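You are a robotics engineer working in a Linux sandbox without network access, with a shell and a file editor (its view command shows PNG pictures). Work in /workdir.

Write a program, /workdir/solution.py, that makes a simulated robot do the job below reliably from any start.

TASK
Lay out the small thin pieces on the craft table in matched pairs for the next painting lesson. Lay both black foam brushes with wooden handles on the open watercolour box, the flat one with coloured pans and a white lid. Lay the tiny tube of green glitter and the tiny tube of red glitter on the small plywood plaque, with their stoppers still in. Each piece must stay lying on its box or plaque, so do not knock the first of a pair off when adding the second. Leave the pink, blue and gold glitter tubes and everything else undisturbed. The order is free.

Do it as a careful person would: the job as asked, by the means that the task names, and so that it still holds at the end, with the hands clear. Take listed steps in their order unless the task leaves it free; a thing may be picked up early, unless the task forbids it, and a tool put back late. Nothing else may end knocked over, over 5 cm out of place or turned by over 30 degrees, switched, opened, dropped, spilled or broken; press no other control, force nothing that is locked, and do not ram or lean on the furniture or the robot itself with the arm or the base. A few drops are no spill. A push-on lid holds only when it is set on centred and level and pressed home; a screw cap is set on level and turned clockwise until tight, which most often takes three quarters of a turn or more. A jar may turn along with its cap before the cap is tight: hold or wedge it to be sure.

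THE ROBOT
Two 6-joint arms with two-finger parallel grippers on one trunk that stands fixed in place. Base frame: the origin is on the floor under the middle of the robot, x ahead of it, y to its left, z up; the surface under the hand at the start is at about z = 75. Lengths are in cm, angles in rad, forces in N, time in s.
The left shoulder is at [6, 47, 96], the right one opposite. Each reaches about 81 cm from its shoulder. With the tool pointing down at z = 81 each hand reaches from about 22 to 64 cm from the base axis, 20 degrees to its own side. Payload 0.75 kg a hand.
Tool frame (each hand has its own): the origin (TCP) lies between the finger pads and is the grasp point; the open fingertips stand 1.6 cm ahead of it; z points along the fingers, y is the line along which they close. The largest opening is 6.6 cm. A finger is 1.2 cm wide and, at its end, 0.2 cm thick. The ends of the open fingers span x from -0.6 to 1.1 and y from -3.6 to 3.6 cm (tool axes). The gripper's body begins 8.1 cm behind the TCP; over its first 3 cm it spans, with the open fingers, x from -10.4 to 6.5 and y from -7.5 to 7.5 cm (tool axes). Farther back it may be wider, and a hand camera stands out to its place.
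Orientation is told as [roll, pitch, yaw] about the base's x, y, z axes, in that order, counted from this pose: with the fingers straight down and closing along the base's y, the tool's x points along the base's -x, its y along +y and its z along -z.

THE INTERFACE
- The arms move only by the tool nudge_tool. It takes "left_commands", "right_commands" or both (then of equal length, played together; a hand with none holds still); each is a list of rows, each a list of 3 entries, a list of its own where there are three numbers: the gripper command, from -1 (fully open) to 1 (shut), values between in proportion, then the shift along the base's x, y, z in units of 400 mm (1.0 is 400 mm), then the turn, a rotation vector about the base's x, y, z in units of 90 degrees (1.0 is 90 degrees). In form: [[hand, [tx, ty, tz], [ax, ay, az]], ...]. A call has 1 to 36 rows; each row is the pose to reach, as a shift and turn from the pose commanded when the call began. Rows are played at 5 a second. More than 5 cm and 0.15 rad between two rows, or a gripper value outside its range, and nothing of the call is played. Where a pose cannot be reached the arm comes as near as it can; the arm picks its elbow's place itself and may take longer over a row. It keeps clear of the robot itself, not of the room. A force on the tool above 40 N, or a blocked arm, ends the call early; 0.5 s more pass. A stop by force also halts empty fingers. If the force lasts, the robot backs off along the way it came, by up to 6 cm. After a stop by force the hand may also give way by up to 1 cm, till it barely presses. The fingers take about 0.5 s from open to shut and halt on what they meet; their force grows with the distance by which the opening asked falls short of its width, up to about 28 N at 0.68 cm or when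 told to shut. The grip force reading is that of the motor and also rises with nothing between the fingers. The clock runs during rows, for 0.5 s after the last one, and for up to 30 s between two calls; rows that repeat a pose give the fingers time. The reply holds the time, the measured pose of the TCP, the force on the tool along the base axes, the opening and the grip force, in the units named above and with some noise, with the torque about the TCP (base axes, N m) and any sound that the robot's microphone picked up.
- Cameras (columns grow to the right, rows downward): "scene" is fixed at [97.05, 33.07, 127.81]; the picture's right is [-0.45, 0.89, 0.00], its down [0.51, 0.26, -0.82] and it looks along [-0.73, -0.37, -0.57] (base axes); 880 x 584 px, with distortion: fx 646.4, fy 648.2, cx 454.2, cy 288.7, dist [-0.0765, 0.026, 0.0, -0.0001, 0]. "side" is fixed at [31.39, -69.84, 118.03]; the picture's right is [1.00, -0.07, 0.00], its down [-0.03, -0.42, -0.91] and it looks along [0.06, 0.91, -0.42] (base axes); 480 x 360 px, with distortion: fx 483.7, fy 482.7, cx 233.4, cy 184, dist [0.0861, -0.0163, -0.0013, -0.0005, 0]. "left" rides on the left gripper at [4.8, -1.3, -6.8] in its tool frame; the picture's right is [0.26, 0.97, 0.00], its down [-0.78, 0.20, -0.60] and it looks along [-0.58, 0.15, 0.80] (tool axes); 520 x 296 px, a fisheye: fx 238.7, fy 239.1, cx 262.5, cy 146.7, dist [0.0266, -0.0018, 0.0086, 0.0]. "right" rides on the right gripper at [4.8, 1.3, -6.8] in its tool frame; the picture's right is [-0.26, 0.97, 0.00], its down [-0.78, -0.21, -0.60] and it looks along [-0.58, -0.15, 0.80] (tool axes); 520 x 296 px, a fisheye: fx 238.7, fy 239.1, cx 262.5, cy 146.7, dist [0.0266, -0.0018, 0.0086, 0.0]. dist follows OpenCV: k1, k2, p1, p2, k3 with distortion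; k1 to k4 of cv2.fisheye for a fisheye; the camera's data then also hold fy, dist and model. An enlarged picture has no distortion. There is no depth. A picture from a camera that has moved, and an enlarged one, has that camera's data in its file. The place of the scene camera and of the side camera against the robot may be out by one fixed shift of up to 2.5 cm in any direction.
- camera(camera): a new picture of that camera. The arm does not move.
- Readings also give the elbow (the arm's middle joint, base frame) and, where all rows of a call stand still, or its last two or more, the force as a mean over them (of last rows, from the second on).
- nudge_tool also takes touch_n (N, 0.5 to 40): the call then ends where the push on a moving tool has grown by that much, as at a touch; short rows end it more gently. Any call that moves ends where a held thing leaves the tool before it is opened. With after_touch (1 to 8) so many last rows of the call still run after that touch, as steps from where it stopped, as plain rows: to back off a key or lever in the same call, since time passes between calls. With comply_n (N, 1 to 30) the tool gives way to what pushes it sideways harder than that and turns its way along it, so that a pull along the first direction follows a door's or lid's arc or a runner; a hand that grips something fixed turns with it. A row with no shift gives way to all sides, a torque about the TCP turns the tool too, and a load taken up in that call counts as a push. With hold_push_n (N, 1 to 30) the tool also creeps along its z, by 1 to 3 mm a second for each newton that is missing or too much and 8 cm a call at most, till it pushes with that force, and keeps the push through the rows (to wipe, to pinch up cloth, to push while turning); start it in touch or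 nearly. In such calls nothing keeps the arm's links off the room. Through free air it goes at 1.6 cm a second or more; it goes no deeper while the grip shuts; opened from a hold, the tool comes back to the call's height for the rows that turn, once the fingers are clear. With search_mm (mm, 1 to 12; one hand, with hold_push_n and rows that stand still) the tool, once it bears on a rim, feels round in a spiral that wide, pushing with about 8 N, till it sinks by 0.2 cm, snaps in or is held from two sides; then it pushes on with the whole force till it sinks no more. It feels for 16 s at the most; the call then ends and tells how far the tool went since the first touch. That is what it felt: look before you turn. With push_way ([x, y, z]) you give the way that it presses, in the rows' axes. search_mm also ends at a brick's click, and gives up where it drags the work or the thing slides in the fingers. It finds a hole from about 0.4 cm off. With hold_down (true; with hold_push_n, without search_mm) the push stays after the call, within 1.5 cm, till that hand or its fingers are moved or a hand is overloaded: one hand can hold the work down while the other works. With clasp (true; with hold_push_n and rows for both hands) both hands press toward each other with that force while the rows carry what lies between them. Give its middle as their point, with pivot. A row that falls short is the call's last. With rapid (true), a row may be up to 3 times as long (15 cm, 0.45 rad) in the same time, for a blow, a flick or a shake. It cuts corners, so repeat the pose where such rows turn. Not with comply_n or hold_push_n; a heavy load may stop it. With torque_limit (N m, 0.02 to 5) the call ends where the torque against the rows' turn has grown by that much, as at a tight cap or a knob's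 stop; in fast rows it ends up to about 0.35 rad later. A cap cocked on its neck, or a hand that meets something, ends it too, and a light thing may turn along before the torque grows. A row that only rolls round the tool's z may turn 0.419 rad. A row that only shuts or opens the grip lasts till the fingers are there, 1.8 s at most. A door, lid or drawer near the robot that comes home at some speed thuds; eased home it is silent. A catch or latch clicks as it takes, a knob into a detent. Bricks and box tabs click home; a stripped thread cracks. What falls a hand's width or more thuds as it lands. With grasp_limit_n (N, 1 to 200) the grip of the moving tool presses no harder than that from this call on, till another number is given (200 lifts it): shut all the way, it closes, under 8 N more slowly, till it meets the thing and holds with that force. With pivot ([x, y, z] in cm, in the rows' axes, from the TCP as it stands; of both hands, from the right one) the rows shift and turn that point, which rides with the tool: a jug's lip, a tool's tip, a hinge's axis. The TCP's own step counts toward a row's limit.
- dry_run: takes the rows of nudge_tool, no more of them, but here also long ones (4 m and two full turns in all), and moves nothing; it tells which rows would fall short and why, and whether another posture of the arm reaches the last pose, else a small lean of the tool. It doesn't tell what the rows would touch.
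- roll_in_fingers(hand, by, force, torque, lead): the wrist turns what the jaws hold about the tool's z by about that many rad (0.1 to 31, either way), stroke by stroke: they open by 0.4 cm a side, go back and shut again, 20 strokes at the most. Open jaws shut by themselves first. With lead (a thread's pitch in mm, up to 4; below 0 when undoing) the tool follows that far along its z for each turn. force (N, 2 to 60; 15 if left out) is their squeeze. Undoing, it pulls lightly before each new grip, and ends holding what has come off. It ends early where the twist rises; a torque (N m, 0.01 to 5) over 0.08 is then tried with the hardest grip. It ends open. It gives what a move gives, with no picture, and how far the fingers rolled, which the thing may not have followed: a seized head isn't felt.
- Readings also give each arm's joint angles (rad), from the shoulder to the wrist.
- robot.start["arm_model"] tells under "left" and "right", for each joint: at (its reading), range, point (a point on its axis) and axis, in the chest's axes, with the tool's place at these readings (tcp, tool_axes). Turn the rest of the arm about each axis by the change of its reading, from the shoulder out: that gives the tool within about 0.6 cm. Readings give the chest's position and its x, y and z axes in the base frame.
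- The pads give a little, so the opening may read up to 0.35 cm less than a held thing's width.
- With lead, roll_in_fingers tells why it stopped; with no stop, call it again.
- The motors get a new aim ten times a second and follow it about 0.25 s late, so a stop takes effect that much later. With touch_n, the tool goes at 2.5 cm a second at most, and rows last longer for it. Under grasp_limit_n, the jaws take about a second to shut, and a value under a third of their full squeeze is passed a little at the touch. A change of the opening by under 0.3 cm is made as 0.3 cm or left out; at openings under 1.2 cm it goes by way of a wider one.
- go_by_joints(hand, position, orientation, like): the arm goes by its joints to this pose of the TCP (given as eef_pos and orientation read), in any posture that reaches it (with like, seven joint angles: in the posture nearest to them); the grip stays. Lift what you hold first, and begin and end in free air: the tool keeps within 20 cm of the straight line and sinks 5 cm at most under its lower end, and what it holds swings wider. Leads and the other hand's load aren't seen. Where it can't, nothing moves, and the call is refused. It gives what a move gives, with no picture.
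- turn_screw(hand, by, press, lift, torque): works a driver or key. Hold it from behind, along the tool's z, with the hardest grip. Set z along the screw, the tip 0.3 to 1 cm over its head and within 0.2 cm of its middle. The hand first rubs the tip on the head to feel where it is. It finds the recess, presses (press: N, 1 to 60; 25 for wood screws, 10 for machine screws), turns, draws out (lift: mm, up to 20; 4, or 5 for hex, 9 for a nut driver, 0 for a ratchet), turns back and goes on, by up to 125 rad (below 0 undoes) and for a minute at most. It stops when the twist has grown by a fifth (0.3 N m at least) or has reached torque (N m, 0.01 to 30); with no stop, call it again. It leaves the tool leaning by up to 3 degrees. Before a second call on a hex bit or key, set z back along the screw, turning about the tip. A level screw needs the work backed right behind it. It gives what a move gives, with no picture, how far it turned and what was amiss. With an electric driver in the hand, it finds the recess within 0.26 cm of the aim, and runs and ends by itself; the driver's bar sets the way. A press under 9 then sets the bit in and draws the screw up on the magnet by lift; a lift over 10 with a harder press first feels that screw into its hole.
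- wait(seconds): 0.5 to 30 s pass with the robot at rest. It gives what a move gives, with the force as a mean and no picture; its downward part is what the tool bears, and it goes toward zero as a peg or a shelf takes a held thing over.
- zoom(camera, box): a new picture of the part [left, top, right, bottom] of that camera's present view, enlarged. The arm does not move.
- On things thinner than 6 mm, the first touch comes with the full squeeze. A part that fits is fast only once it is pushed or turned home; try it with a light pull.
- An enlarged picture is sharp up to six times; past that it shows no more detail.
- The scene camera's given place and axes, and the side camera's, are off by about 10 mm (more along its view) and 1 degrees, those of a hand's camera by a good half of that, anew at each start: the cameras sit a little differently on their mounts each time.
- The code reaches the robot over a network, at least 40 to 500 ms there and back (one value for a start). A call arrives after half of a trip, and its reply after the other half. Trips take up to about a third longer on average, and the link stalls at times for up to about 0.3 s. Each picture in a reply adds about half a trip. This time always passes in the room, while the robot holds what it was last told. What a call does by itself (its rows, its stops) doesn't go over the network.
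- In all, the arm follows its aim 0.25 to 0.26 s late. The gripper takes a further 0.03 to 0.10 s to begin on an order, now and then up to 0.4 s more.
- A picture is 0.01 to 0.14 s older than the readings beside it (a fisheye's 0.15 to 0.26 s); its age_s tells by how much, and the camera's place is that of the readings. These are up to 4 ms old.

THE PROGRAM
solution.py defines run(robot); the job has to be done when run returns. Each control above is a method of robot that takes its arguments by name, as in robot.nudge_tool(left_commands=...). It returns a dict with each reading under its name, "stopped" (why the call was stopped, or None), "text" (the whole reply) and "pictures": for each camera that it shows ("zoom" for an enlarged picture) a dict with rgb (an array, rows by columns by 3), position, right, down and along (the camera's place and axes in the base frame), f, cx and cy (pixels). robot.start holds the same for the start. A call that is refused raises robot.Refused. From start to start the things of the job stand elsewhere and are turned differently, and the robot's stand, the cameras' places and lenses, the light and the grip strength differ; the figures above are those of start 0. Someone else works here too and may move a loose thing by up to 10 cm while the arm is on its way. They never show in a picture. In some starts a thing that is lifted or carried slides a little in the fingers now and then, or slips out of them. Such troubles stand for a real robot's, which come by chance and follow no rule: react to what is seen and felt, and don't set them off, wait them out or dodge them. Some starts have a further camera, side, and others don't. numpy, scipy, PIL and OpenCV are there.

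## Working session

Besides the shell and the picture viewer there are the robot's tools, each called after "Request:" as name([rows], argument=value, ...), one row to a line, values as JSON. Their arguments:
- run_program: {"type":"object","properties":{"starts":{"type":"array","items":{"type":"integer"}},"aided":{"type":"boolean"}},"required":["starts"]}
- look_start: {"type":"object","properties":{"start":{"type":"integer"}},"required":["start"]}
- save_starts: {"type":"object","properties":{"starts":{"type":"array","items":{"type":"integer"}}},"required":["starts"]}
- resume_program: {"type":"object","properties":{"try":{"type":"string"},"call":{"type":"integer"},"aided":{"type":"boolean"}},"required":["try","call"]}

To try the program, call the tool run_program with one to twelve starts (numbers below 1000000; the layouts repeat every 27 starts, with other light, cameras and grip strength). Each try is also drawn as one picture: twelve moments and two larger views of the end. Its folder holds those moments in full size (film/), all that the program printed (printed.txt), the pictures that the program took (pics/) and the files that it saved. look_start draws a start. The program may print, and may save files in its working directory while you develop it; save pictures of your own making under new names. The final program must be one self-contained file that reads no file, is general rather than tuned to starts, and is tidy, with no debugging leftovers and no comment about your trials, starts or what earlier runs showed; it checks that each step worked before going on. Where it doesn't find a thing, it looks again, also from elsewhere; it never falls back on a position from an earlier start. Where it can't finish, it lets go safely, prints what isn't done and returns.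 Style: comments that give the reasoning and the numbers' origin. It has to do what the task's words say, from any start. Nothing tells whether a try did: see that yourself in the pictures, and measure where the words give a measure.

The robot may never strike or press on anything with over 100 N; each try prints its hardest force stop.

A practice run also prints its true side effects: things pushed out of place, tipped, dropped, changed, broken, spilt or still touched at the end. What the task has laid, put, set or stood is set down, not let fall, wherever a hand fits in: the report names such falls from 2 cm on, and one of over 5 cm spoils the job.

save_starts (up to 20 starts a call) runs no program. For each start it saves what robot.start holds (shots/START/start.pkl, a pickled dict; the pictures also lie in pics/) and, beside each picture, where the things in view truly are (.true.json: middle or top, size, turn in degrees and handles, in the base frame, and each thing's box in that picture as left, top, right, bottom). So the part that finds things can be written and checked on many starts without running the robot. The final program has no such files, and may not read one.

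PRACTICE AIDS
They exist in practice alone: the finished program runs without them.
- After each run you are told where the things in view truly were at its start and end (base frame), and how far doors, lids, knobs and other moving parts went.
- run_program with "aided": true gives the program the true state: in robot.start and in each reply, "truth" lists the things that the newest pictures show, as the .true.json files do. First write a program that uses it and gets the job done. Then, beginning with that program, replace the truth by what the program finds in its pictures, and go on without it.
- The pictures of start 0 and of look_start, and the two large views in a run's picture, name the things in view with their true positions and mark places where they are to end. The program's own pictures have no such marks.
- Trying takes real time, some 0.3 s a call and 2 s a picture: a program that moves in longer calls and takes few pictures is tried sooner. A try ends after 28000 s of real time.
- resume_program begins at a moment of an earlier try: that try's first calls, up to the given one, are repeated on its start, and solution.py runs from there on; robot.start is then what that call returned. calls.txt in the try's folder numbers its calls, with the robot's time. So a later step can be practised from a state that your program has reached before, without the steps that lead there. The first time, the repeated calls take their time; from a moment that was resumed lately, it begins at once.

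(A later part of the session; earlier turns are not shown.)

```bash
cd /workdir/dev; ls; wc -l p1.py p2.py p3.py p4.py tail.py; cat build.sh; cat tail.py
```

```text
__pycache__
base.py
build.sh
data.py
fing.pkl
fit1.py
geo.py
ident.py
kin.py
lag.py
montage.py
o.txt
o0.txt
o1.txt
o2.txt
o3.txt
p1.py
p2.py
p2_old.py
p3.py
p4.py
p4_old.py
phys.py
plantest.py
sum.sh
t1.py
t10.py
t11.py
t12.py
t2.py
t3.py
t4.py
t5.py
t6.py
t7.py
t8.py
t9.py
tail.py
truth.py
  242 p1.py
  337 p2.py
  207 p3.py
  448 p4.py
   89 tail.py
 1323 total
cd /workdir/dev; cat p1.py <(echo; echo) p2.py <(echo; echo) p3.py p4.py ${1:-tail.py} > ../solution.py; python -c "exec(open('../solution.py').read())"


import pickle,time
np.set_printoptions(precision=2,suppress=True,linewidth=220)
FAULTS=['move','drop','move']
say=print; LOGF=[]
def print(*a):
    if not LOGF: LOGF.append(open('log.txt','w'))
    say(*a,file=LOGF[0],flush=True)
class Spy:
    def __init__(s,r): s.r=r; s.start=r.start; s.Refused=r.Refused; s.truth=r.start.get('truth') or []; s.n=0; s.t=0; s.last=None
    def __getattr__(s,name):
        def f(**kw):
            rep=getattr(s.r,name)(**kw); s.n+=1; s.t=rep.get('time',s.t)
            if rep.get('pictures'): s.truth=rep.get('truth') or []
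            if rep.get('stopped'): print('STOP',s.n,rep['stopped'])
            if 'sound' in rep.get('text',''): print('SOUND',s.n,[l for l in rep['text'].split('\n') if 'sound' in l])
            return rep
        return f
def true_poses(T,thing):
    name={'Box':'paint box','Plaque':'plywood plaque','Tube':'glitter tube','Brush':'foam brush'}[type(thing).__name__]
    out=[]
    for t in T:
        if t['name']!=name: continue
        yaw=np.radians(t['yaw'])
        if name=='glitter tube':
            d=[np.array(u['centre'])-t['centre'] for u in T if u['name']=='stopper']; d=[x for x in d if 2.1<np.linalg.norm(x)<2.5]
            yaw=np.arctan2(d[0][1],d[0][0]) if d else yaw+np.pi/2
        out.append((np.array([*t['centre'][:2],yaw]),t))
    return out
class Dev(Job):
    def __init__(s,robot):
        super().__init__(robot); s.SAVE=[]; s.tag='cal'; s.lays=0; s.rng=np.random.default_rng(int(robot.start['left_eef_pos'][0]*1000)); k=s.rng.permutation(4)+1; s.faults=dict(zip(k,FAULTS)); print(s.faults)
        for a in s.arms:
            def go(*g,a=a,f=a.go,**kw):
                ok=f(*g,**kw); e=a.pose-g[-1]; e[3]=wrap(e[3]); print('   go',a.side[0],ok,np.array(g[-1][:3]),'err',e[:3],np.degrees(e[3:]),'F',round(np.linalg.norm(a.force)),'w',a.width); return ok
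            def picture(a=a,f=a.picture):
                v=f(); s.keep(v,a); return v
            a.go=go; a.picture=picture
    def flush(s,keep=8):
        for i,v in enumerate(s.SAVE[:len(s.SAVE)-keep]):
            if isinstance(v,View):
                d={k:x for k,x in v.__dict__.items() if k in 'f centre read_axes read_place pivot error place axes truth n tag side hand width reg tip'.split()}
                d['png']=cv2.imencode('.png',v.rgb)[1]; d['hid']=cv2.imencode('.png',v.hidden)[1]; s.SAVE[i]=d
    def keep(s,v,a=None):
        v.truth=s.robot.truth; v.n=s.robot.n; v.tag=s.tag; v.side=a.side if a else 'scene'; s.flush(); s.SAVE.append(v)
    def tour(s,arm,stops,look): return super().tour(arm,stops,(lambda a:a.picture()) if look is Arm.picture else look)
    def scene(s): v=super().scene(); s.keep(v); return v
    def look(s,arm):
        v=super().look(arm); v.hand=arm.pose; v.width=arm.width; v.reg=s.cloth.dbg
        msg=''
        if s.tag in('fetch','lay','retire'):
            P=arm.pose; A=hand_axes(P); c=true_poses(v.truth,s.cur)
            if c:
                p,t=min(c,key=lambda c:np.linalg.norm(c[0][:2]-P[:2])); msg=f"piece in hand {(np.array(t['centre'])-P[:3])@A} z {t['centre'][2]} dyaw {np.degrees(wrap(2*(p[2]-P[3]))/2):.0f} tilt {t['tilt']}"
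        print('   look',v.n,[int(x) for x in s.cloth.dbg[:2]],round(float(s.cloth.dbg[2]),2),v.error[:3],np.degrees(v.error[3:]),msg); return v
    def calibrate(s):
        r=super().calibrate(); print('cal',s.cloth.dbg,s.scene_error,[a.camera-a.told_camera for a in s.arms]); return r
    def accept(s,thing,sights,enough):
        old=thing.pose; r=super().accept(thing,sights,enough); msg=''
        c=true_poses(s.robot.truth,thing)
        if r and c:
            p=min(c,key=lambda c:np.linalg.norm(c[0][:2]-thing.pose[:2]))[0]; e=thing.pose-p
            if isinstance(thing,Tube): e[:2]+=.37*heading(p[2])
            msg=f'vs truth {e[:2]} {np.degrees(wrap(2*e[2])/2):.0f}'
        print('     see',thing.name[:6],'OK' if r else 'NO',np.array([x.score for x in best_first(sights)[:4]]),thing.pose,msg); return r
    def survey(s,*a,**k):
        s.tag='survey'; r=super().survey(*a,**k); print('survey',s.robot.n,s.robot.t,[(t.name[:6],None if t.pose is None else t.pose) for t in [*s.supports,*s.pieces]],[bool(p.done) for p in s.pieces]); return r
    def fetch(s,plan):
        s.tag='fetch'; s.cur=plan.piece; print('PLAN',plan.piece.name,plan.arm.side,round(plan.cost,1),plan.grasp,plan.spot); g=super().fetch(plan); print('grasp',g,plan.arm.width); return g
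    def aim(s,*a):
        r=super().aim(*a); print('   aim',*r); return r
    def lay(s,*a):
        s.tag='lay'; s.lays+=1; f=s.faults.get(s.lays); p=a[0].piece; arm=a[0].arm
        if f=='move':
            d=s.rng.uniform(4,9)*heading(s.rng.uniform(1.6,4.7)); print('FAULT move',d)
            for t in [p.support]+[p.mate]*bool(p.mate.done): t.pose=t.pose+[*d,0]
        if f=='drop':
            print('FAULT drop'); P=arm.pose; g=raised(P,3.5); g[:2]+=s.rng.uniform(.15,.75)*(a[0].spot[:2]-P[:2]); arm.go(raised(P,3.5),g); arm.open_to(2.5); arm.go(raised(g,1)); arm.open_to(0)
        r=super().lay(*a); print('laid',s.robot.n); return r
    def retire(s,*a):
        s.tag='retire'; return super().retire(*a)
def run(robot):
    LOGF.clear(); robot=Spy(robot); j=Dev(robot)
    try: j.work()
    finally:
        print('END',[(p.name,bool(p.done)) for p in j.pieces])
        import resource; print('MEM',resource.getrusage(resource.RUSAGE_SELF).ru_maxrss//1024)
        j.flush(0); pickle.dump(j.SAVE,open('views.pkl','wb'))
```

```bash
cd /workdir/dev; cat p1.py
```

```text
from collections import namedtuple
from copy import copy
from functools import cached_property

import cv2
import numpy as np
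from scipy.optimize import least_squares
from scipy.spatial.distance import cdist
from scipy.spatial.transform import Rotation as Rot

TABLE = 75.0                     # the cloth's height; all measured heights refer to this plane
DOWN = np.diag([-1.0, 1.0, -1.0])  # the tool's axes with the fingers straight down
FULL_OPENING = 6.6
# The "tip" is the point midway between the two fingers' end edges, here in tool axes.
TIP = np.array([0.45, 0.0, 1.6])


def grid(*axes):
    """All combinations of the given values, one to a row."""
    return np.stack(np.meshgrid(*axes, indexing='ij'), -1).reshape(-1, len(axes)).astype(float)


def wrap(angle):
    return (angle + np.pi) % (2 * np.pi) - np.pi


def heading(yaw):
    return np.array([np.cos(yaw), np.sin(yaw)])


# ---------------------------------------------------------------------------------------------
# Pictures
# ---------------------------------------------------------------------------------------------

class View:
    """An enlarged (hence undistorted) picture, with its camera's pose.

    The pose as read is wrong by `error`: a shift, and a rotation vector about `pivot`. For a hand
    camera the pivot is the tip, so that the same six numbers also correct the hand's pose.
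    """

    def __init__(self, picture):
        self.rgb = picture['rgb']
        self.f = picture['f']
        self.centre = np.array([picture['cx'], picture['cy']])
        axes = np.array([picture['right'], picture['down'], picture['along']]).T
        self.read_axes = Rot.from_matrix(axes).as_matrix()
        self.read_place = np.array(picture['position'], float)
        self.pivot = self.read_place
        self.hidden = np.zeros(self.rgb.shape[:2], np.uint8)
        self.correct(np.zeros(6))

    def pose_with(self, error):
        turn = Rot.from_rotvec(error[3:]).as_matrix()
        return self.pivot + error[:3] + turn @ (self.read_place - self.pivot), turn @ self.read_axes

    def correct(self, error):
        self.error = error
        self.place, self.axes = self.pose_with(error)

    def project(self, points):
        local = (points - self.place) @ self.axes
        return self.f * local[..., :2] / np.maximum(local[..., 2:], 1e-2) + self.centre

    def from_above(self, image, xs, ys, z, outside=0):
        """An image of this view redrawn on a level grid: a row for each x, a column for each y."""
        lens = np.array([[self.f, 0, self.centre[0]], [0, self.f, self.centre[1]], [0, 0, 1]])
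        plane = np.array([[0, xs[1] - xs[0], xs[0]], [ys[1] - ys[0], 0, ys[0]], [0, 0, z]])
        plane[:, 2] -= self.place
        warp = lens @ self.axes.T @ plane
        top = cv2.warpPerspective(image, warp, (len(ys), len(xs)), borderValue=(outside,) * 4,
                                  flags=cv2.INTER_LINEAR | cv2.WARP_INVERSE_MAP)
        behind = warp[2, 0] * np.arange(len(ys)) + warp[2, 1] * np.arange(len(xs))[:, None] + warp[2, 2] < 0
        top[behind] = outside
        return top

    @cached_property
    def tones(self):
        """Brightness, red over green and yellow over blue, as logarithms against the cloth's white.

        Ratios stay the same under another exposure or colour cast. Hidden pixels are NaN.
        """
        log = np.log(cv2.GaussianBlur(self.rgb.astype(np.float32), (0, 0), 0.7) + 10)
        tones = log @ np.float32([[1 / 3, 1, 0.5], [1 / 3, -1, 0.5], [1 / 3, 0, -1]])
        seen = tones[::4, ::4][self.hidden[::4, ::4] == 0]
        low, high = np.percentile(seen[:, 0], [70, 95])
        tones -= np.median(seen[(seen[:, 0] >= low) & (seen[:, 0] <= high)], axis=0)
        tones[self.hidden > 0] = np.nan
        return tones

    def on_cloth(self, rays, error=None):
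        """Where rays, given in the camera's axes, meet the cloth."""
        place, axes = self.pose_with(self.error if error is None else error)
        ways = rays @ axes.T
        return place[:2] + ways[:, :2] * (TABLE - place[2]) / ways[:, 2:]


def sample(image, pixels, outside=0.0):
    """Bilinear values of an image at an array of pixel positions."""
    flat = pixels.reshape(-1, 2).astype(np.float32)
    rows = np.resize(flat, (len(flat) // 1024 + 1, 1024, 2))  # remap limits each side's length
    values = cv2.remap(image, rows, None, cv2.INTER_LINEAR, borderValue=(outside,) * 4)
    values = values.reshape(rows.shape[0] * 1024, *image.shape[2:])[:len(flat)]
    return values.reshape(pixels.shape[:-1] + image.shape[2:])


class Cloth:
    """Uses the tablecloth's leaf print, as seen in this run, to tell where a camera truly is.

    The readings are off by several degrees and millimetres, which is more than the pieces are
    thick. Pictures of one plane must agree where they overlap, and that fixes their poses.
    """
    AREA = np.array([[15.0, -48.0], [80.0, 48.0]])  # the table in front of the robot
    NOISE = 0.06                                    # of a matched spot on the cloth, cm

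    def __init__(self):
        self.keys = []

    def find_spots(self, view):
        """SIFT features of the view, taken from its picture of the cloth as seen from above."""
        height = view.place[2] - TABLE
        step = np.clip(height / 200, 0.06, 0.11)  # about one pixel of the camera
        low = np.maximum(self.AREA[0], view.place[:2] - 2.6 * height)
        high = np.minimum(self.AREA[1], view.place[:2] + 2.6 * height)
        xs, ys = np.arange(low[0], high[0], step), np.arange(low[1], high[1], step)
        rgb = view.from_above(view.rgb, xs, ys, TABLE)
        grey = rgb.mean(2, dtype=np.float32)
        # Leave out grazing sight, and whatever is too dark or too colourful to be cloth.
        usable = np.hypot(xs[:, None] - view.place[0], ys - view.place[1]) < 2.6 * height
        usable &= (grey > 0.3 * np.percentile(view.rgb, 80)) & (np.ptp(rgb, axis=2) < 0.55 * grey)
        usable &= view.from_above(view.hidden, xs, ys, TABLE, 1) == 0
        usable = cv2.erode(usable.astype(np.uint8), np.ones((7, 7), np.uint8))
        if not usable.any():
            view.rays = np.zeros((0, 3))
            return
        left, top, width, depth = cv2.boundingRect(usable)
        part = np.s_[top:top + depth, left:left + width]
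        xs, ys, grey, usable = xs[part[0]], ys[part[1]], grey[part], usable[part]
        # Dividing by the local mean takes out the exposure and the soft shadows.
        weight, log = usable.astype(np.float32), np.log(grey + 10)
        size = (int(3 / step),) * 2
        mean = cv2.blur(log * weight, size) / (cv2.blur(weight, size) + 1e-6)
        flat = np.clip(128 + 300 * (log - mean) * weight, 0, 255).astype(np.uint8)
        sift = cv2.SIFT_create(2500, contrastThreshold=0.02, enable_precise_upscale=True)
        # All these top views are turned alike, so the features need no direction of their own.
        spots = {key.pt: cv2.KeyPoint(*key.pt, key.size, 0, key.response, key.octave)
                 for key in sift.detect(flat, usable)}
        spots, view.marks = sift.compute(flat, list(spots.values()))
        places = np.array([[xs[0] + s.pt[1] * step, ys[0] + s.pt[0] * step, TABLE] for s in spots])
        view.rays = (places.reshape(-1, 3) - view.place) @ view.axes

    @staticmethod
    def match(a, b, radius):
        """Pairs of rays of two views that look at the same spots, at most `radius` apart now."""
        none = np.zeros((0, 3)), np.zeros((0, 3))
        if min(len(a.rays), len(b.rays)) < 8:
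            return none
        at_a, at_b = a.on_cloth(a.rays), b.on_cloth(b.rays)
        near = cdist(at_a, at_b) < radius
        found = cv2.BFMatcher().knnMatch(a.marks, b.marks, 2, mask=near.astype(np.uint8))
        pairs = [(m[0].queryIdx, m[0].trainIdx) for m in found
                 if len(m) == 2 and m[0].distance < min(0.8 * m[1].distance, 280)]
        if len(pairs) < 8:
            return none
        i, j = np.array(pairs).T
        _, agree = cv2.estimateAffine2D(at_a[i], at_b[j], ransacReprojThreshold=0.1 + 0.1 * radius)
        keep = np.flatnonzero(agree)
        if len(keep) < 8:
            return none
        keep = keep[::len(keep) // 120 + 1]
        return a.rays[i[keep]], b.rays[j[keep]]

    def adjust(self, fixed_view, hand_views):
        """Finds the errors of the first views jointly. hand_views: one list for each arm."""
        views = [fixed_view] + [view for own in hand_views for view in own]
        groups = [[views.index(view) for view in own] for own in hand_views]
        for view in views:
            self.find_spots(view)

        def misfit(x):
            errors = x.reshape(-1, 6)
            # Stated sizes of the errors (cm, rad). An arm's error changes little with its pose.
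            parts = [errors[0] / np.repeat([2.0, 0.02], 3)]
            for group in groups:
                mean = errors[group].mean(0)
                parts += [mean / np.repeat([0.5, 0.06], 3),
                          ((errors[group] - mean) / np.repeat([0.2, 0.012], 3)).ravel()]
            # Misfits are taken relative to the cameras' heights, or shrinking all would pay.
            size = [(v.pose_with(e)[0][2] - TABLE) / (v.read_place[2] - TABLE)
                    for v, e in zip(views, errors)]
            for (i, j), (rays_i, rays_j) in pairs.items():
                gaps = views[i].on_cloth(rays_i, errors[i]) - views[j].on_cloth(rays_j, errors[j])
                parts.append(gaps.ravel() / (self.NOISE * (size[i] + size[j])))
            return np.concatenate(parts)

        x = np.zeros(6 * len(views))
        for radius, spread in ((7.0, 8.0), (1.5, 1.0)):
            pairs = {(i, j): self.match(views[i], views[j], radius)
                     for i in range(len(views)) for j in range(i)}
            x = least_squares(misfit, x, loss='cauchy' if radius < 2 else 'soft_l1', f_scale=spread,
                              x_scale=np.tile(np.repeat([1, 0.05], 3), len(views)), max_nfev=25).x
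            for view, error in zip(views, x.reshape(-1, 6)):
                view.correct(error)
        support = [sum(len(rays[0]) for pair, rays in pairs.items() if i in pair)
                   for i in range(len(views))]
        self.keys = [copy(view) for view, count in zip(views, support) if count >= 30]
        self.dbg = support
        return len(self.keys) == len(views)

    def register(self, view):
        """Corrects a further view's pose; tells whether the cloth fixed it well."""
        self.find_spots(view)
        guess = view.error
        keys = self.keys[:7] + sorted(self.keys[7:],
                                      key=lambda key: np.linalg.norm(key.place - view.place))[:3]
        rays, places = [], []
        for key in keys:
            own, known = self.match(view, key, 2.0)
            rays.append(own)
            places.append(key.on_cloth(known))
        rays, places = np.vstack(rays), np.vstack(places)
        self.dbg = len(rays), 0, 0
        if len(rays) < 15:
            return False

        def misfit(error):
            gaps = (view.on_cloth(rays, error) - places).ravel() / self.NOISE
            return np.concatenate([gaps, (error - guess) / np.repeat([0.5, 0.015], 3)])

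        fit = least_squares(misfit, guess, loss='soft_l1', x_scale=np.repeat([1, 0.05], 3))
        fit = least_squares(misfit, fit.x, loss='cauchy', x_scale=np.repeat([1, 0.05], 3))
        agreeing = (np.hypot(*fit.fun[:-6].reshape(-1, 2).T) < 2).sum()
        doubt = np.sqrt(np.diag(np.linalg.pinv(fit.jac.T @ fit.jac))[:3].sum())
        self.dbg = len(rays), agreeing, doubt
        if agreeing < 15 or doubt > 0.1:
            return False
        view.correct(fit.x)
        if agreeing >= 40 and all(np.linalg.norm(k.place - view.place) > 4 for k in self.keys):
            self.keys.append(copy(view))
        return True
```

```bash
cd /workdir/dev; cat p2.py
```

```text
# ---------------------------------------------------------------------------------------------
# Things: their shapes (measured in enlarged pictures, cm) and how they are recognised
# ---------------------------------------------------------------------------------------------

def placed(points, poses):
    """Points (n, 2) of a thing's own frame in the base frame, for poses (..., 3) of x, y, yaw."""
    poses = np.asarray(poses)[..., None, :]
    cos, sin = np.cos(poses[..., 2]), np.sin(poses[..., 2])
    u, v = points[:, 0], points[:, 1]
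    return np.stack([poses[..., 0] + cos * u - sin * v, poses[..., 1] + sin * u + cos * v], -1)


def excess(values, limit):
    return np.maximum(values - limit, 0)


def evidence(contrast, scale):
    """The mean of contrasts squashed into -1..1. Up to a third may be hidden at no loss."""
    votes = (contrast / (abs(contrast) + scale)).reshape(len(contrast), -1)
    return np.nansum(votes, 1) / np.maximum(np.isfinite(votes).sum(1), votes.shape[1] * 2 / 3)


def share(likeness):
    return np.nan_to_num(np.clip(likeness, 0, 1)).reshape(len(likeness), -1).mean(1)


def both(a, b):
    """A score that is high only where both are."""
    return np.sqrt(excess(a, -0.1) * excess(b, -0.1)) - 0.1


def within(tones, ranges):
    """The share of tones that lie in a material's ranges; a hidden one is given the benefit of doubt."""
    beyond = excess(np.maximum(ranges[:, 0] - tones, tones - ranges[:, 1]), 0) @ [3, 10, 10]
    return share(np.nan_to_num(1 - beyond, nan=0.85))


def ridge(cue):
    """By how much a rod stands out from both flanks, from seven samples across it."""
    return cue[..., 2:5].mean(-1) - np.fmax(cue[..., :2].mean(-1), cue[..., 5:].mean(-1))


def blur(image, size):
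    """Smooths a top view on the SEARCH_STEP grid over about `size` cm."""
    return cv2.GaussianBlur(image, (0, 0), size / SEARCH_STEP / 2.5)


def patches(image, size):
    """What is left of a top view without the areas that are more than `size` cm wide."""
    square = np.ones((int(size / SEARCH_STEP),) * 2, np.uint8)
    return cv2.morphologyEx(image.astype(np.float32), cv2.MORPH_TOPHAT, square)


SEARCH_STEP = 0.25
# The ranges of light, red and yellow (see View.tones) in which 98 % of a material's pixels fall,
# in the light as well as in the hand's shadow. PLAIN is the cloth or the plywood.
CLOTH = np.array([[-1.2, 1.0], [-0.15, 0.17], [-0.25, 0.3]])
PLAIN = np.array([[-1.2, 1.0], [-0.15, 0.3], [-0.25, 0.6]])
PLYWOOD = np.array([[-1.2, 0.3], [0.05, 0.35], [0.2, 0.7]])
HANDLE = np.array([[-1.2, 0.4], [-0.05, 0.22], [0.02, 0.4]])
FOAM = np.array([[-4.0, -0.75], [-0.05, 0.16], [-0.2, 0.16]])
RED_GLITTER = np.array([[-1.25, 0.0], [0.3, 1.15], [0.05, 0.6]])
GREEN_GLITTER = np.array([[-1.25, 0.0], [-0.7, -0.12], [-0.13, 0.33]])


class Thing:
    """Something to be found. Each kind has

    score(tones): how well it fits a view at many poses at once, from about 0 to 1, where
        tones(points) gives the view's tones at points of its frame, HEIGHT above its ground;
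    hints(top): points of its frame, each with a rough map, from a top view's tones, of where
        that point might be.
    """
    CLEAR = 0.5   # a score between those of the thing (0.6 to 0.8) and of its look-alikes (to 0.43)
    FAINT = 0.22  # enough where it is expected, under the hand; an empty place scores below 0.1

    def __init__(self, name):
        self.name = name
        self.pose = None  # x, y, yaw where it was last seen
        self.under = []   # what it may lie on besides the table

    def is_other(self, pose):
        """Whether this is the pose of another thing of the same kind."""
        return False

    def ground(self, points):
        """The height of what it would lie on at these points."""
        height = np.full(points.shape[:-1], TABLE)
        for support in self.under:
            if support.pose is not None:
                height = np.where(support.inside(points) > 0, support.top(points), height)
        return height


class Support(Thing):
    def inside(self, points):
        """How far points lie inside the outline; negative outside."""
        corners = placed(self.OUTLINE, self.pose)
        sides = np.roll(corners, -1, 0) - corners
        inward = sides[:, ::-1] * [-1, 1] / np.linalg.norm(sides, axis=1, keepdims=True)
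        return np.sum((points[..., None, :] - corners) * inward, -1).min(-1)


class Plaque(Support):
    OUTLINE = np.array([[-4.55, -3], [3.45, -3], [4.6, 0], [3.45, 3], [-4.55, 3]])
    HEIGHT = 0.6
    CLEAR, FAINT = 0.4, 0.28
    SPACING = 3.1
    # Pairs of places side by side about the middle: u, v, direction, cost.
    SLOTS = np.array([[-0.35 - side * np.sin(way), side * np.cos(way), way, np.cos(way) ** 2]
                      for way, side in grid(np.radians(range(0, 180, 15)), [-1.55, 1.55])])

    @staticmethod
    def tan(tones):
        """Plywood is 0.35 yellower than the cloth; a shadow is a little yellower too, but darker."""
        light, red, yellow = np.moveaxis(tones, -1, 0)
        return yellow + 0.25 * light - 2 * excess(yellow, 0.65) - 2 * excess(abs(red - 0.17), 0.2)

    def hints(self, top):
        return [((0, 0), blur(patches(np.clip(self.tan(top), 0, 0.25), 10), 5))]

    def score(self, tones):
        sides = np.roll(self.OUTLINE, -1, 0) - self.OUTLINE
        points = [corner + part * side + depth * side[::-1] * [-1, 1] / np.linalg.norm(side)
                  for corner, side in zip(self.OUTLINE, sides)
                  for part in np.linspace(0.15, 0.85, round(np.linalg.norm(side) / 1.5))
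                  for depth in (0.6, 0.2, -0.2, -0.6)]
        rim = tones(np.array(points))
        tan = self.tan(rim).reshape(-1, len(points) // 4, 2, 2).mean(-1)
        face = tones(grid([-3.8, -1.5, 0.7, 3], [-2.4, 0, 2.4]))
        # The edge of a printed leaf or of a shadow makes a step of up to 0.08.
        edges = evidence(excess(tan[..., 0] - tan[..., 1], 0.08), 0.07)
        return edges * within(face, PLYWOOD) * within(rim[:, 3::4], CLOTH)

    def top(self, points):
        return np.full(points.shape[:-1], TABLE + self.HEIGHT)

    def cost(self, points):
        return np.zeros(points.shape[:-1])


class Box(Support):
    """The tray of pans is the half at negative v, the open lid the other."""
    OUTLINE = np.array([[-8.25, -6.7], [8.25, -6.7], [8.25, 6.7], [-8.25, 6.7]])
    HEIGHT = 1.45
    CLEAR, FAINT = 0.3, 0.2
    SPACING = 3.3
    SLOTS = np.array([[u, v, 0, 0.4 * abs(u)] for u in (0, -1.3, 1.3)
                      for v in (-1.6, -4.9, -3.2, 3.3, 1.8, 4.9)])
    # The colourful pans (2 x 2.6 cm): u, v, red over green, yellow over blue.
    PANS = np.array([[-6.2, -1.8, -0.64, -0.61], [-3.72, -1.8, -0.55, 0.03], [-1.24, -1.8, -0.29, 0.6],
                     [1.24, -1.8, 0.28, 0.58], [-6.2, -4.9, 0.09, 1.1], [-3.72, -4.9, 0.44, 0.88],
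                     [-1.24, -4.9, 0.92, 0.48], [1.24, -4.9, 0.74, 0.15], [3.72, -4.9, 0.3, -0.46],
                     [6.2, -4.9, -0.22, -0.7]])

    @staticmethod
    def paint(tones, colour):
        # Gloss and the camera change a pan's saturation, but hardly its hue.
        strength = np.clip(np.sum(tones[..., 1:] * colour, -1) / np.sum(colour ** 2, -1), 0.8, 1.5)
        return np.exp(-np.sum((tones[..., 1:] - strength[..., None] * colour) ** 2, -1) / 0.22 ** 2)

    def hints(self, top):
        return [(pan[:2], blur(patches(self.paint(top, pan[2:]), 4), 2)) for pan in self.PANS]

    def score(self, tones):
        points = self.PANS[:, None, :2] + grid([-0.8, 0, 0.8], [-1.1, 0, 1.1])
        seen = tones(points.reshape(-1, 2)).reshape(-1, len(self.PANS), 9, 3)
        return share(self.paint(seen, self.PANS[:, None, 2:]))

    def on_lid(self, points):
        return (points - self.pose[:2]) @ heading(self.pose[2] + np.pi / 2) > 0

    def top(self, points):
        return TABLE + np.where(self.on_lid(points), 0.4, self.HEIGHT)

    def cost(self, points):
        return 25.0 * self.on_lid(points)


class Piece(Thing):
    HEIGHT = 0.6  # of a lying piece's axis above its ground: all are 1.2 cm thick

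    def __init__(self, name, support):
        super().__init__(name)
        self.support = support
        self.mate = None

    def gap(self, poses, centres, radii):
        """The free space between this piece, at each of the poses, and a set of discs."""
        own = placed(self.DISCS, poses)
        apart = np.linalg.norm(own[..., :, None, :] - centres, axis=-1)
        return (apart - self.DISCS[:, 2:] - radii).min((-1, -2))

    @property
    def spot(self):
        return np.append(self.pose, self.ground(self.pose[:2]))

    @property
    def done(self):
        """Whether it was last seen lying well within its support."""
        if self.pose is None or self.support.pose is None:
            return False
        ends = self.support.inside(placed(self.ENDS, self.pose))
        return self.support.inside(self.pose[:2]) > 0.8 and ends.min() > -1.0

    def discs(self):
        return placed(self.DISCS, self.pose), self.DISCS[:, 2]


class Tube(Piece):
    """Its pose is that of the glitter (3.4 x 0.9 cm); the clear stopper may be at either end."""
    DISCS = np.array([[u, 0, 0.65] for u in np.linspace(-2, 2, 5)])
    ENDS = np.array([[-2.2, 0], [2.2, 0]])
    WING = 0.0
    ROLLS = np.radians(np.linspace(-12, 12, 9))
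    GRIPS = [0.0]

    def __init__(self, name, support, ranges):
        super().__init__(name, support)
        self.ranges = ranges
        self.colour = ranges[1:].mean(1)

    def glitter(self, tones):
        """1 for this tube's colour and 0 for white; other hues, such as pink or gold, count against."""
        along = tones[..., 1:] @ self.colour / (self.colour @ self.colour)
        return along - 0.7 * abs(tones[..., 1:] @ (self.colour[::-1] * [-1, 1])) / (self.colour @ self.colour)

    def hints(self, top):
        return [((0, 0), blur(patches(np.clip(self.glitter(top), 0, 1), 2), 1.5))]

    def score(self, tones):
        across = tones(grid(np.linspace(-1.4, 1.4, 5), [-1.05, -0.68, -0.3, 0, 0.3, 0.68, 1.05]))
        along = tones(grid([-2.5, -2.0, -1.4, 0, 1.4, 2.0, 2.5], [0]))
        around = tones(np.vstack([grid([-2, 0, 2], [-1.5, 1.5]), grid([-3.2, 3.2], [-0.6, 0.6])]))
        sides = evidence(ridge(excess(self.glitter(across), 0).reshape(-1, 5, 7)), 0.3)
        ends = evidence(ridge(excess(self.glitter(along), 0)), 0.3)
        inside = across.reshape(-1, 5, 7, 3)[:, :, 2:5]
        return both(sides, ends) * within(inside, self.ranges) * within(around, PLAIN)


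class Brush(Piece):
    """The foam head (4.4 x 2.7 cm) is at negative u, the handle (0.85 cm thick) runs to u = 6.4."""
    DISCS = np.array([[u, 0, 1.4] for u in (-5.2, -4.2, -3.2)] + [[u, 0, 0.45] for u in np.linspace(-1.5, 6, 11)])
    ENDS = np.array([[-6.4, 0], [6.4, 0]])
    WING = 1.3
    ROLLS = np.radians(np.linspace(-26, 26, 9))
    GRIPS = [0.3, 2.5]

    @staticmethod
    def foam(tones):
        """Foam is 1.2 darker than the cloth and slightly bluish, unlike shadows and the floor."""
        light, red, yellow = np.moveaxis(tones, -1, 0)
        return -np.maximum(light, -1.6) - 2 * excess(abs(red), 0.1) - 2 * excess(abs(yellow + 0.1), 0.15)

    @staticmethod
    def wood(tones):
        """The handle is as bright as the cloth and 0.1 yellower."""
        light, red, yellow = np.moveaxis(tones, -1, 0)
        return yellow + 0.3 * light - 2 * excess(yellow, 0.35) - excess(abs(red), 0.15)

    def is_other(self, pose):
        mate = self.mate.pose
        return mate is not None and abs(placed(self.ENDS, pose) - placed(self.ENDS, mate)).max() < 1.5

    def hints(self, top):
        return [((-4.15, 0), blur(patches(np.clip(self.foam(top), 0.5, 1.0), 6), 3))]

    def score(self, tones):
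        sides = tones(grid(np.linspace(-5.7, -2.6, 4), [-2.4, -1.85, -1.0, 0, 1.0, 1.85, 2.4]))
        ends = tones(grid([-0.9, 0.9], [-7.4, -6.85, -6.0, -4.15, -2.3, -1.45, -0.9])[:, ::-1])
        foam = self.foam(np.hstack([sides, ends])).reshape(-1, 6, 7)
        edges = np.stack([foam[..., 2] - foam[..., :2].mean(-1), foam[..., 4] - foam[..., 5:].mean(-1)], -1)
        handle = tones(grid(np.linspace(-1.2, 6, 9), [-1.0, -0.7, -0.25, 0, 0.25, 0.7, 1.0]))
        handle = handle.reshape(-1, 9, 7, 3)
        shape = both(evidence(edges, 0.3), evidence(ridge(self.wood(handle)), 0.08))
        head = tones(grid(np.linspace(-5.9, -2.4, 7), [-0.9, 0, 0.9]))
        return shape * within(head, FOAM) * within(handle[:, :, 2:5], HANDLE)


Sight = namedtuple('Sight', 'score pose')


def best_first(sights):
    return sorted(sights, key=lambda sight: -sight.score)


def fit(thing, view, poses):
    """The thing's scores in a view at these poses."""
    level = thing.ground(poses[:, :2]) + thing.HEIGHT

    def tones(points):
        flat = placed(points, poses)
        height = np.broadcast_to(level[:, None, None], (*flat.shape[:2], 1))
        return sample(view.tones, view.project(np.concatenate([flat, height], -1)), np.nan)
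    return thing.score(tones)


def refine(thing, view, pose, rough=True):
    """The best score and pose near a guess: within 1.8 cm and 25 degrees of a rough one."""
    for shift, turn, count in ((1.4, 0.35, 9), (0.36, 0.12, 7), (0.16, 0.06, 5))[not rough:]:
        steps = np.linspace(-1, 1, count)
        poses = pose + grid(shift * steps, shift * steps, turn * steps)
        scores = fit(thing, view, poses)
        # The score's peak is flat, so its middle is taken rather than its highest point.
        near = np.linalg.norm(poses - poses[scores.argmax()], axis=1) < 0.5
        pose = np.average(poses, 0, near * np.exp((scores - scores.max()) / 0.015))
    return Sight(scores.max(), pose)


def candidates(thing, view):
    """The likeliest poses of the thing anywhere in reach, in one view."""
    xs, ys = np.arange(17, 70, SEARCH_STEP), np.arange(-44, 44, SEARCH_STEP)
    hints = thing.hints(np.nan_to_num(view.from_above(view.tones, xs, ys, TABLE + thing.HEIGHT)))
    guesses = []
    for anchor, hint in hints:
        i, j = np.nonzero((hint == cv2.dilate(hint, np.ones((7, 7), np.uint8))) & (hint > 0.02))
        peaks = np.argsort(-hint[i, j])[:30 // len(hints)]
        for x, y in zip(xs[i[peaks]], ys[j[peaks]]):
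            poses = grid([x], [y], np.radians(range(0, 360, 5)))
            poses[:, :2] = placed(-np.array([anchor]), poses)[:, 0]
            scores = fit(thing, view, poses)
            guesses.append(Sight(scores.max(), poses[scores.argmax()]))
    return [refine(thing, view, guess.pose) for guess in best_first(guesses)[:5]]


def search(thing, views):
    """Sights of the thing anywhere, each scored by the mean of the two views that show it best.

    What only looks like the thing from one side, or is not at its height, fails in the other.
    """
    sights = []
    for view in views:
        for score, pose in candidates(thing, view):
            if score > 0.7 * thing.CLEAR:
                first, second = best_first(refine(thing, other, pose, False) for other in views)[:2]
                sights.append(Sight((first.score + second.score) / 2, first.pose))
    return best_first(sights)
```

```bash
cd /workdir/dev; cat p3.py
```

```text
# ---------------------------------------------------------------------------------------------
# Arms
# ---------------------------------------------------------------------------------------------

def hand_axes(poses):
    """Tool axes of hand poses (tip x, y, z, yaw, roll, pitch).

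    A held piece lies along the yaw. It stays level under any roll while the pitch is kept.
    """
    return Rot.from_euler('ZXY', np.asarray(poses)[..., 3:]).as_matrix() @ DOWN


class Arm:
    """One arm: its kinematics, its camera, and moves that make up for its joints' friction."""
    # Half of each joint's dead band in rad, measured by moving to and fro in small steps. The
    # shoulder's is worth a centimetre of height.
    DEAD_BAND = np.array([0.0025, 0.021, 0.0076, 0.0027, 0.0034, 0.0039])

    def __init__(self, robot, side):
        self.robot, self.side = robot, side
        self.sign = 1 if side == 'left' else -1
        model = robot.start['arm_model'][side]
        points = np.array(model['point']) + robot.start['chest position']
        tcp = np.array(model['tcp']) + robot.start['chest position']
        self.shoulder = points[1]
        self.links = np.linalg.norm(np.diff([points[1], points[3], points[5], tcp], axis=0), axis=1)
        self.error = np.zeros(6)   # true pose against read pose, as in View
        self.lead = np.zeros(6)    # by how much each joint's aim has to lead it, friction aside
        self.way = np.zeros(6)     # the way in which each joint last turned
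        self.grip = -1.0
        self.park = np.array([34, 32 * self.sign, TABLE + 17, 0, 0, 0.0])
        self.note(robot.start)
        # At rest the shoulder and the elbow hang below their aims by about their dead bands.
        self.aim = self.tool_at(self.joints(self.tcp, self.axes) - [0, 0.0185, 0.0065, 0, 0, 0])
        view = View(robot.start['pictures'][side])
        self.camera_axes = self.axes.T @ view.read_axes
        self.told_camera = self.axes.T @ (view.read_place - self.tcp) - TIP
        self.camera = self.told_camera

    def note(self, reply):
        self.tcp = np.array(reply[self.side + '_eef_pos'], float)
        self.axes = Rot.from_euler('xyz', reply[self.side + '_orientation']).as_matrix() @ DOWN
        self.width = reply[self.side + '_width']
        self.force = reply[self.side + '_contact_force']

    def joints(self, tcp, axes):
        """Waist, upper arm from the vertical, elbow and the three wrist angles for tool poses."""
        upper, fore, hand = self.links
        wrist = tcp - hand * axes[..., 2] - self.shoulder
        span = np.minimum(np.linalg.norm(wrist, axis=-1), upper + fore - 1e-3)
        waist = np.arctan2(wrist[..., 1], wrist[..., 0])
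        lift = (np.arctan2(np.hypot(wrist[..., 0], wrist[..., 1]), wrist[..., 2])
                - np.arccos((upper ** 2 + span ** 2 - fore ** 2) / (2 * upper * span)))
        elbow = np.arccos((span ** 2 - upper ** 2 - fore ** 2) / (2 * upper * fore))
        forearm = Rot.from_euler('ZY', np.stack([waist, lift + elbow], -1))
        turns = (forearm.inv() * Rot.from_matrix(axes)).as_euler('ZYZ')
        return np.concatenate([np.stack([waist, lift, elbow], -1), turns], -1)

    def tool_at(self, q):
        """The tool pose for joint angles as `joints` gives them."""
        upper = Rot.from_euler('ZY', q[:2])
        fore = Rot.from_euler('ZY', [q[0], q[1] + q[2]])
        hand = fore * Rot.from_euler('ZYZ', q[3:])
        reach = sum(turn.apply([0, 0, link]) for turn, link in zip((upper, fore, hand), self.links))
        return self.shoulder + reach, hand.as_matrix()

    def joints_for(self, poses):
        """The joint readings at which the hand truly has these poses."""
        poses = np.asarray(poses, float)
        axes = Rot.from_rotvec(-self.error[3:]).as_matrix() @ hand_axes(poses)
        return self.joints(poses[..., :3] - self.error[:3] - axes @ TIP, axes)

    @property
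    def pose(self):
        """The hand's true pose, as well as it is known."""
        axes = Rot.from_rotvec(self.error[3:]).as_matrix() @ self.axes
        tip = self.tcp + self.axes @ TIP + self.error[:3]
        return np.concatenate([tip, Rot.from_matrix(axes @ DOWN).as_euler('ZXY')])

    @property
    def holding(self):
        """Whether the shut fingers have a piece between them: a handle reads 0.8, a tube 1.1."""
        return self.grip > 0.9 and 0.55 < self.width < 1.5

    def line(self, start, goal, step):
        """Poses along a straight move, turning the way that keeps the wrist off its end stop."""
        ends = self.joints_for([start, goal])
        turn = wrap(goal[3] - start[3])
        wrist_turn = (ends[1, 0] - ends[0, 0]) - (ends[1, 5] - ends[0, 5])
        turn += 2 * np.pi * np.round((wrist_turn - turn) / (2 * np.pi))
        change = np.array(goal, float) - start
        change[3] = turn
        count = int(max(np.linalg.norm(change[:3]) / step, np.linalg.norm(change[3:]) / 0.09)) + 1
        return start + np.linspace(0, 1, count + 1)[1:, None] * change

    def rows(self, aims):
        tcp, axes = self.aim
        return [[self.grip, ((p - tcp) / 40).tolist(),
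                 (Rot.from_matrix(r @ axes.T).as_rotvec() / (np.pi / 2)).tolist()] for p, r in aims]

    def send(self, aims, **options):
        """Plays the aims; tells whether the robot went through with them."""
        reply = self.robot.nudge_tool(**{self.side + '_commands': self.rows(aims)}, **options)
        self.note(reply)
        self.aim = aims[-1]
        if reply['stopped']:
            # After a stop the robot aims at where it stands.
            self.aim, self.way = (self.tcp, self.axes), np.zeros(6)
        return not reply['stopped']

    @staticmethod
    def sag(q):
        """What the aims must add to carry the arm's weight; fitted to where it comes to rest."""
        upper, fore = np.sin(q[1]), np.sin(q[1] + q[2])
        return np.array([0, -0.0185 * upper - 0.0154 * fore, -0.0067 * fore, 0, 0.003, 0])

    def follow(self, poses):
        """Moves through the poses. Each joint's aim is put ahead of it by its dead band."""
        first = last = self.joints(self.tcp, self.axes)
        aims = [self.joints(*self.aim)]
        for q in self.joints_for(poses):
            turning = abs(q - last) > 0.0025
            self.way = np.where(turning, np.sign(q - last), self.way)
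            last = np.where(turning, q, last)
            aim = q + self.sag(q) + self.lead + self.way * self.DEAD_BAND
            # A step is divided to keep within the limits for one row (5 cm, 0.15 rad).
            (p0, r0), (p1, r1) = self.tool_at(aims[-1]), self.tool_at(aim)
            count = int(max(np.linalg.norm(p1 - p0) / 4, Rot.from_matrix(r1 @ r0.T).magnitude() / 0.125))
            aims.extend(np.linspace(aims[-1], aim, count + 2)[1:])
        aims = [self.tool_at(aim) for aim in aims[1:] + aims[-1:]]  # the last twice, to come to rest
        for row in range(0, len(aims), 34):
            if not self.send(aims[row:row + 34]):
                return False
        missing = q - self.joints(self.tcp, self.axes)
        self.lead += np.where(abs(q - first) > 0.0025, 0.4 * np.clip(missing, -0.01, 0.01), 0)
        return True

    def go(self, *goals, step=2.0):
        """Moves in straight lines through the goals; tells whether it got to the last."""
        poses = [self.pose]
        for goal in goals:
            poses.extend(self.line(poses[-1], goal, step))
        poses[-1:-1] = [poses[-1] + share * (poses[-2] - poses[-1]) for share in (0.4, 0.12)]
        return self.follow(poses[1:]) and np.linalg.norm(self.pose[:3] - poses[-1][:3]) < 1.5

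    def open_to(self, width, rows=2, **options):
        self.grip = float(np.clip(1 - 2 * width / FULL_OPENING, -1, 1))
        return self.send([self.aim] * rows, **options)

    def picture(self):
        """The hand camera's view, from under the camera to well beyond the fingers."""
        height, width = self.robot.start['pictures'][self.side]['rgb'].shape[:2]
        box = [round(0.115 * width), 0, round(0.885 * width), height // 2]
        view = View(self.robot.zoom(camera=self.side, box=box)['pictures']['zoom'])
        self.mount(view)
        return view

    def mount(self, view):
        """Puts a view's camera where it sits on this hand, and masks the fingers in it."""
        axes = view.read_axes @ self.camera_axes.T
        if not hasattr(view, 'tip'):
            view.tip = view.read_place - axes @ self.told_camera
        view.pivot = view.tip
        view.read_place = view.tip + axes @ self.camera
        view.correct(self.error)
        view.hidden[:] = 0
        for side in (-1, 1):
            # A finger flares by 0.3 cm per cm to both sides and by 0.45 outward, from its pictures.
            corners = np.array([[x * (0.6 + 0.3 * up), side * (self.width / 2 - 0.1 + y * (0.35 + 0.48 * up)), 0.05 - up]
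                                for x, y, up in grid([-1, 1], [0, 1], [0, 6.0])])
            outline = cv2.convexHull(self.in_picture(view, corners, self.camera).astype(np.int32))
            cv2.fillConvexPoly(view.hidden, outline, 1)

    def in_picture(self, view, points, camera):
        local = (points - camera) @ self.camera_axes
        return view.f * local[..., :2] / np.maximum(local[..., 2:], 0.3) + view.centre

    def find_mount(self, views):
        """Finds the camera's place on the hand from the open fingertips' outline in its views."""
        # Only the fingers are dark in all of the views.
        grey = np.max([v.rgb.mean(2) / np.percentile(v.rgb, 75) for v in views], 0)
        grey = np.clip(grey, 0.15, 0.7).astype(np.float32)
        points, ways, cores = [], [], []
        for side in (-1, 1):
            y = side * FULL_OPENING / 2
            edges = [([0.5, y, 0], [-1.0, 0, 0]),                          # the end edge
                     ([0.5, y + 0.2 * side, 0], [0.55, 1.15 * side, -2.5]),  # and both flanks
                     ([-0.5, y, 0], [-0.75, 0.2 * side, -2.5])]
            for corner, way in np.array(edges):
                for share in np.linspace(0.12, 0.88, 8):
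                    points.append(corner + share * way)
                    ways.append(way)
                    cores.append([0, y + 0.2 * side, -1.1])
        points, ways, cores = np.array(points), np.array(ways), np.array(cores)
        for reach, count, blur in ((2.4, 17, 5), (0.4, 7, 2.5), (0.15, 7, 1.5), (0.06, 7, 1.5)):
            cameras = (self.camera + grid(*[np.linspace(-reach, reach, count)] * 3))[:, None]
            at = self.in_picture(views[0], points, cameras)
            out = (self.in_picture(views[0], points + 0.01 * ways, cameras) - at)[..., ::-1] * [1, -1]
            out *= np.sum(out * (at - self.in_picture(views[0], cores, cameras)), -1, keepdims=True)
            out *= blur / np.linalg.norm(out, axis=-1, keepdims=True)
            contrast = np.mean([sample(grey, at + k * out) - sample(grey, at - k * out)
                                for k in (0.4, 1.0)], axis=(0, 2))
            self.camera = cameras[contrast.argmax(), 0]
        for view in views:
            self.mount(view)
        return contrast.max()
```

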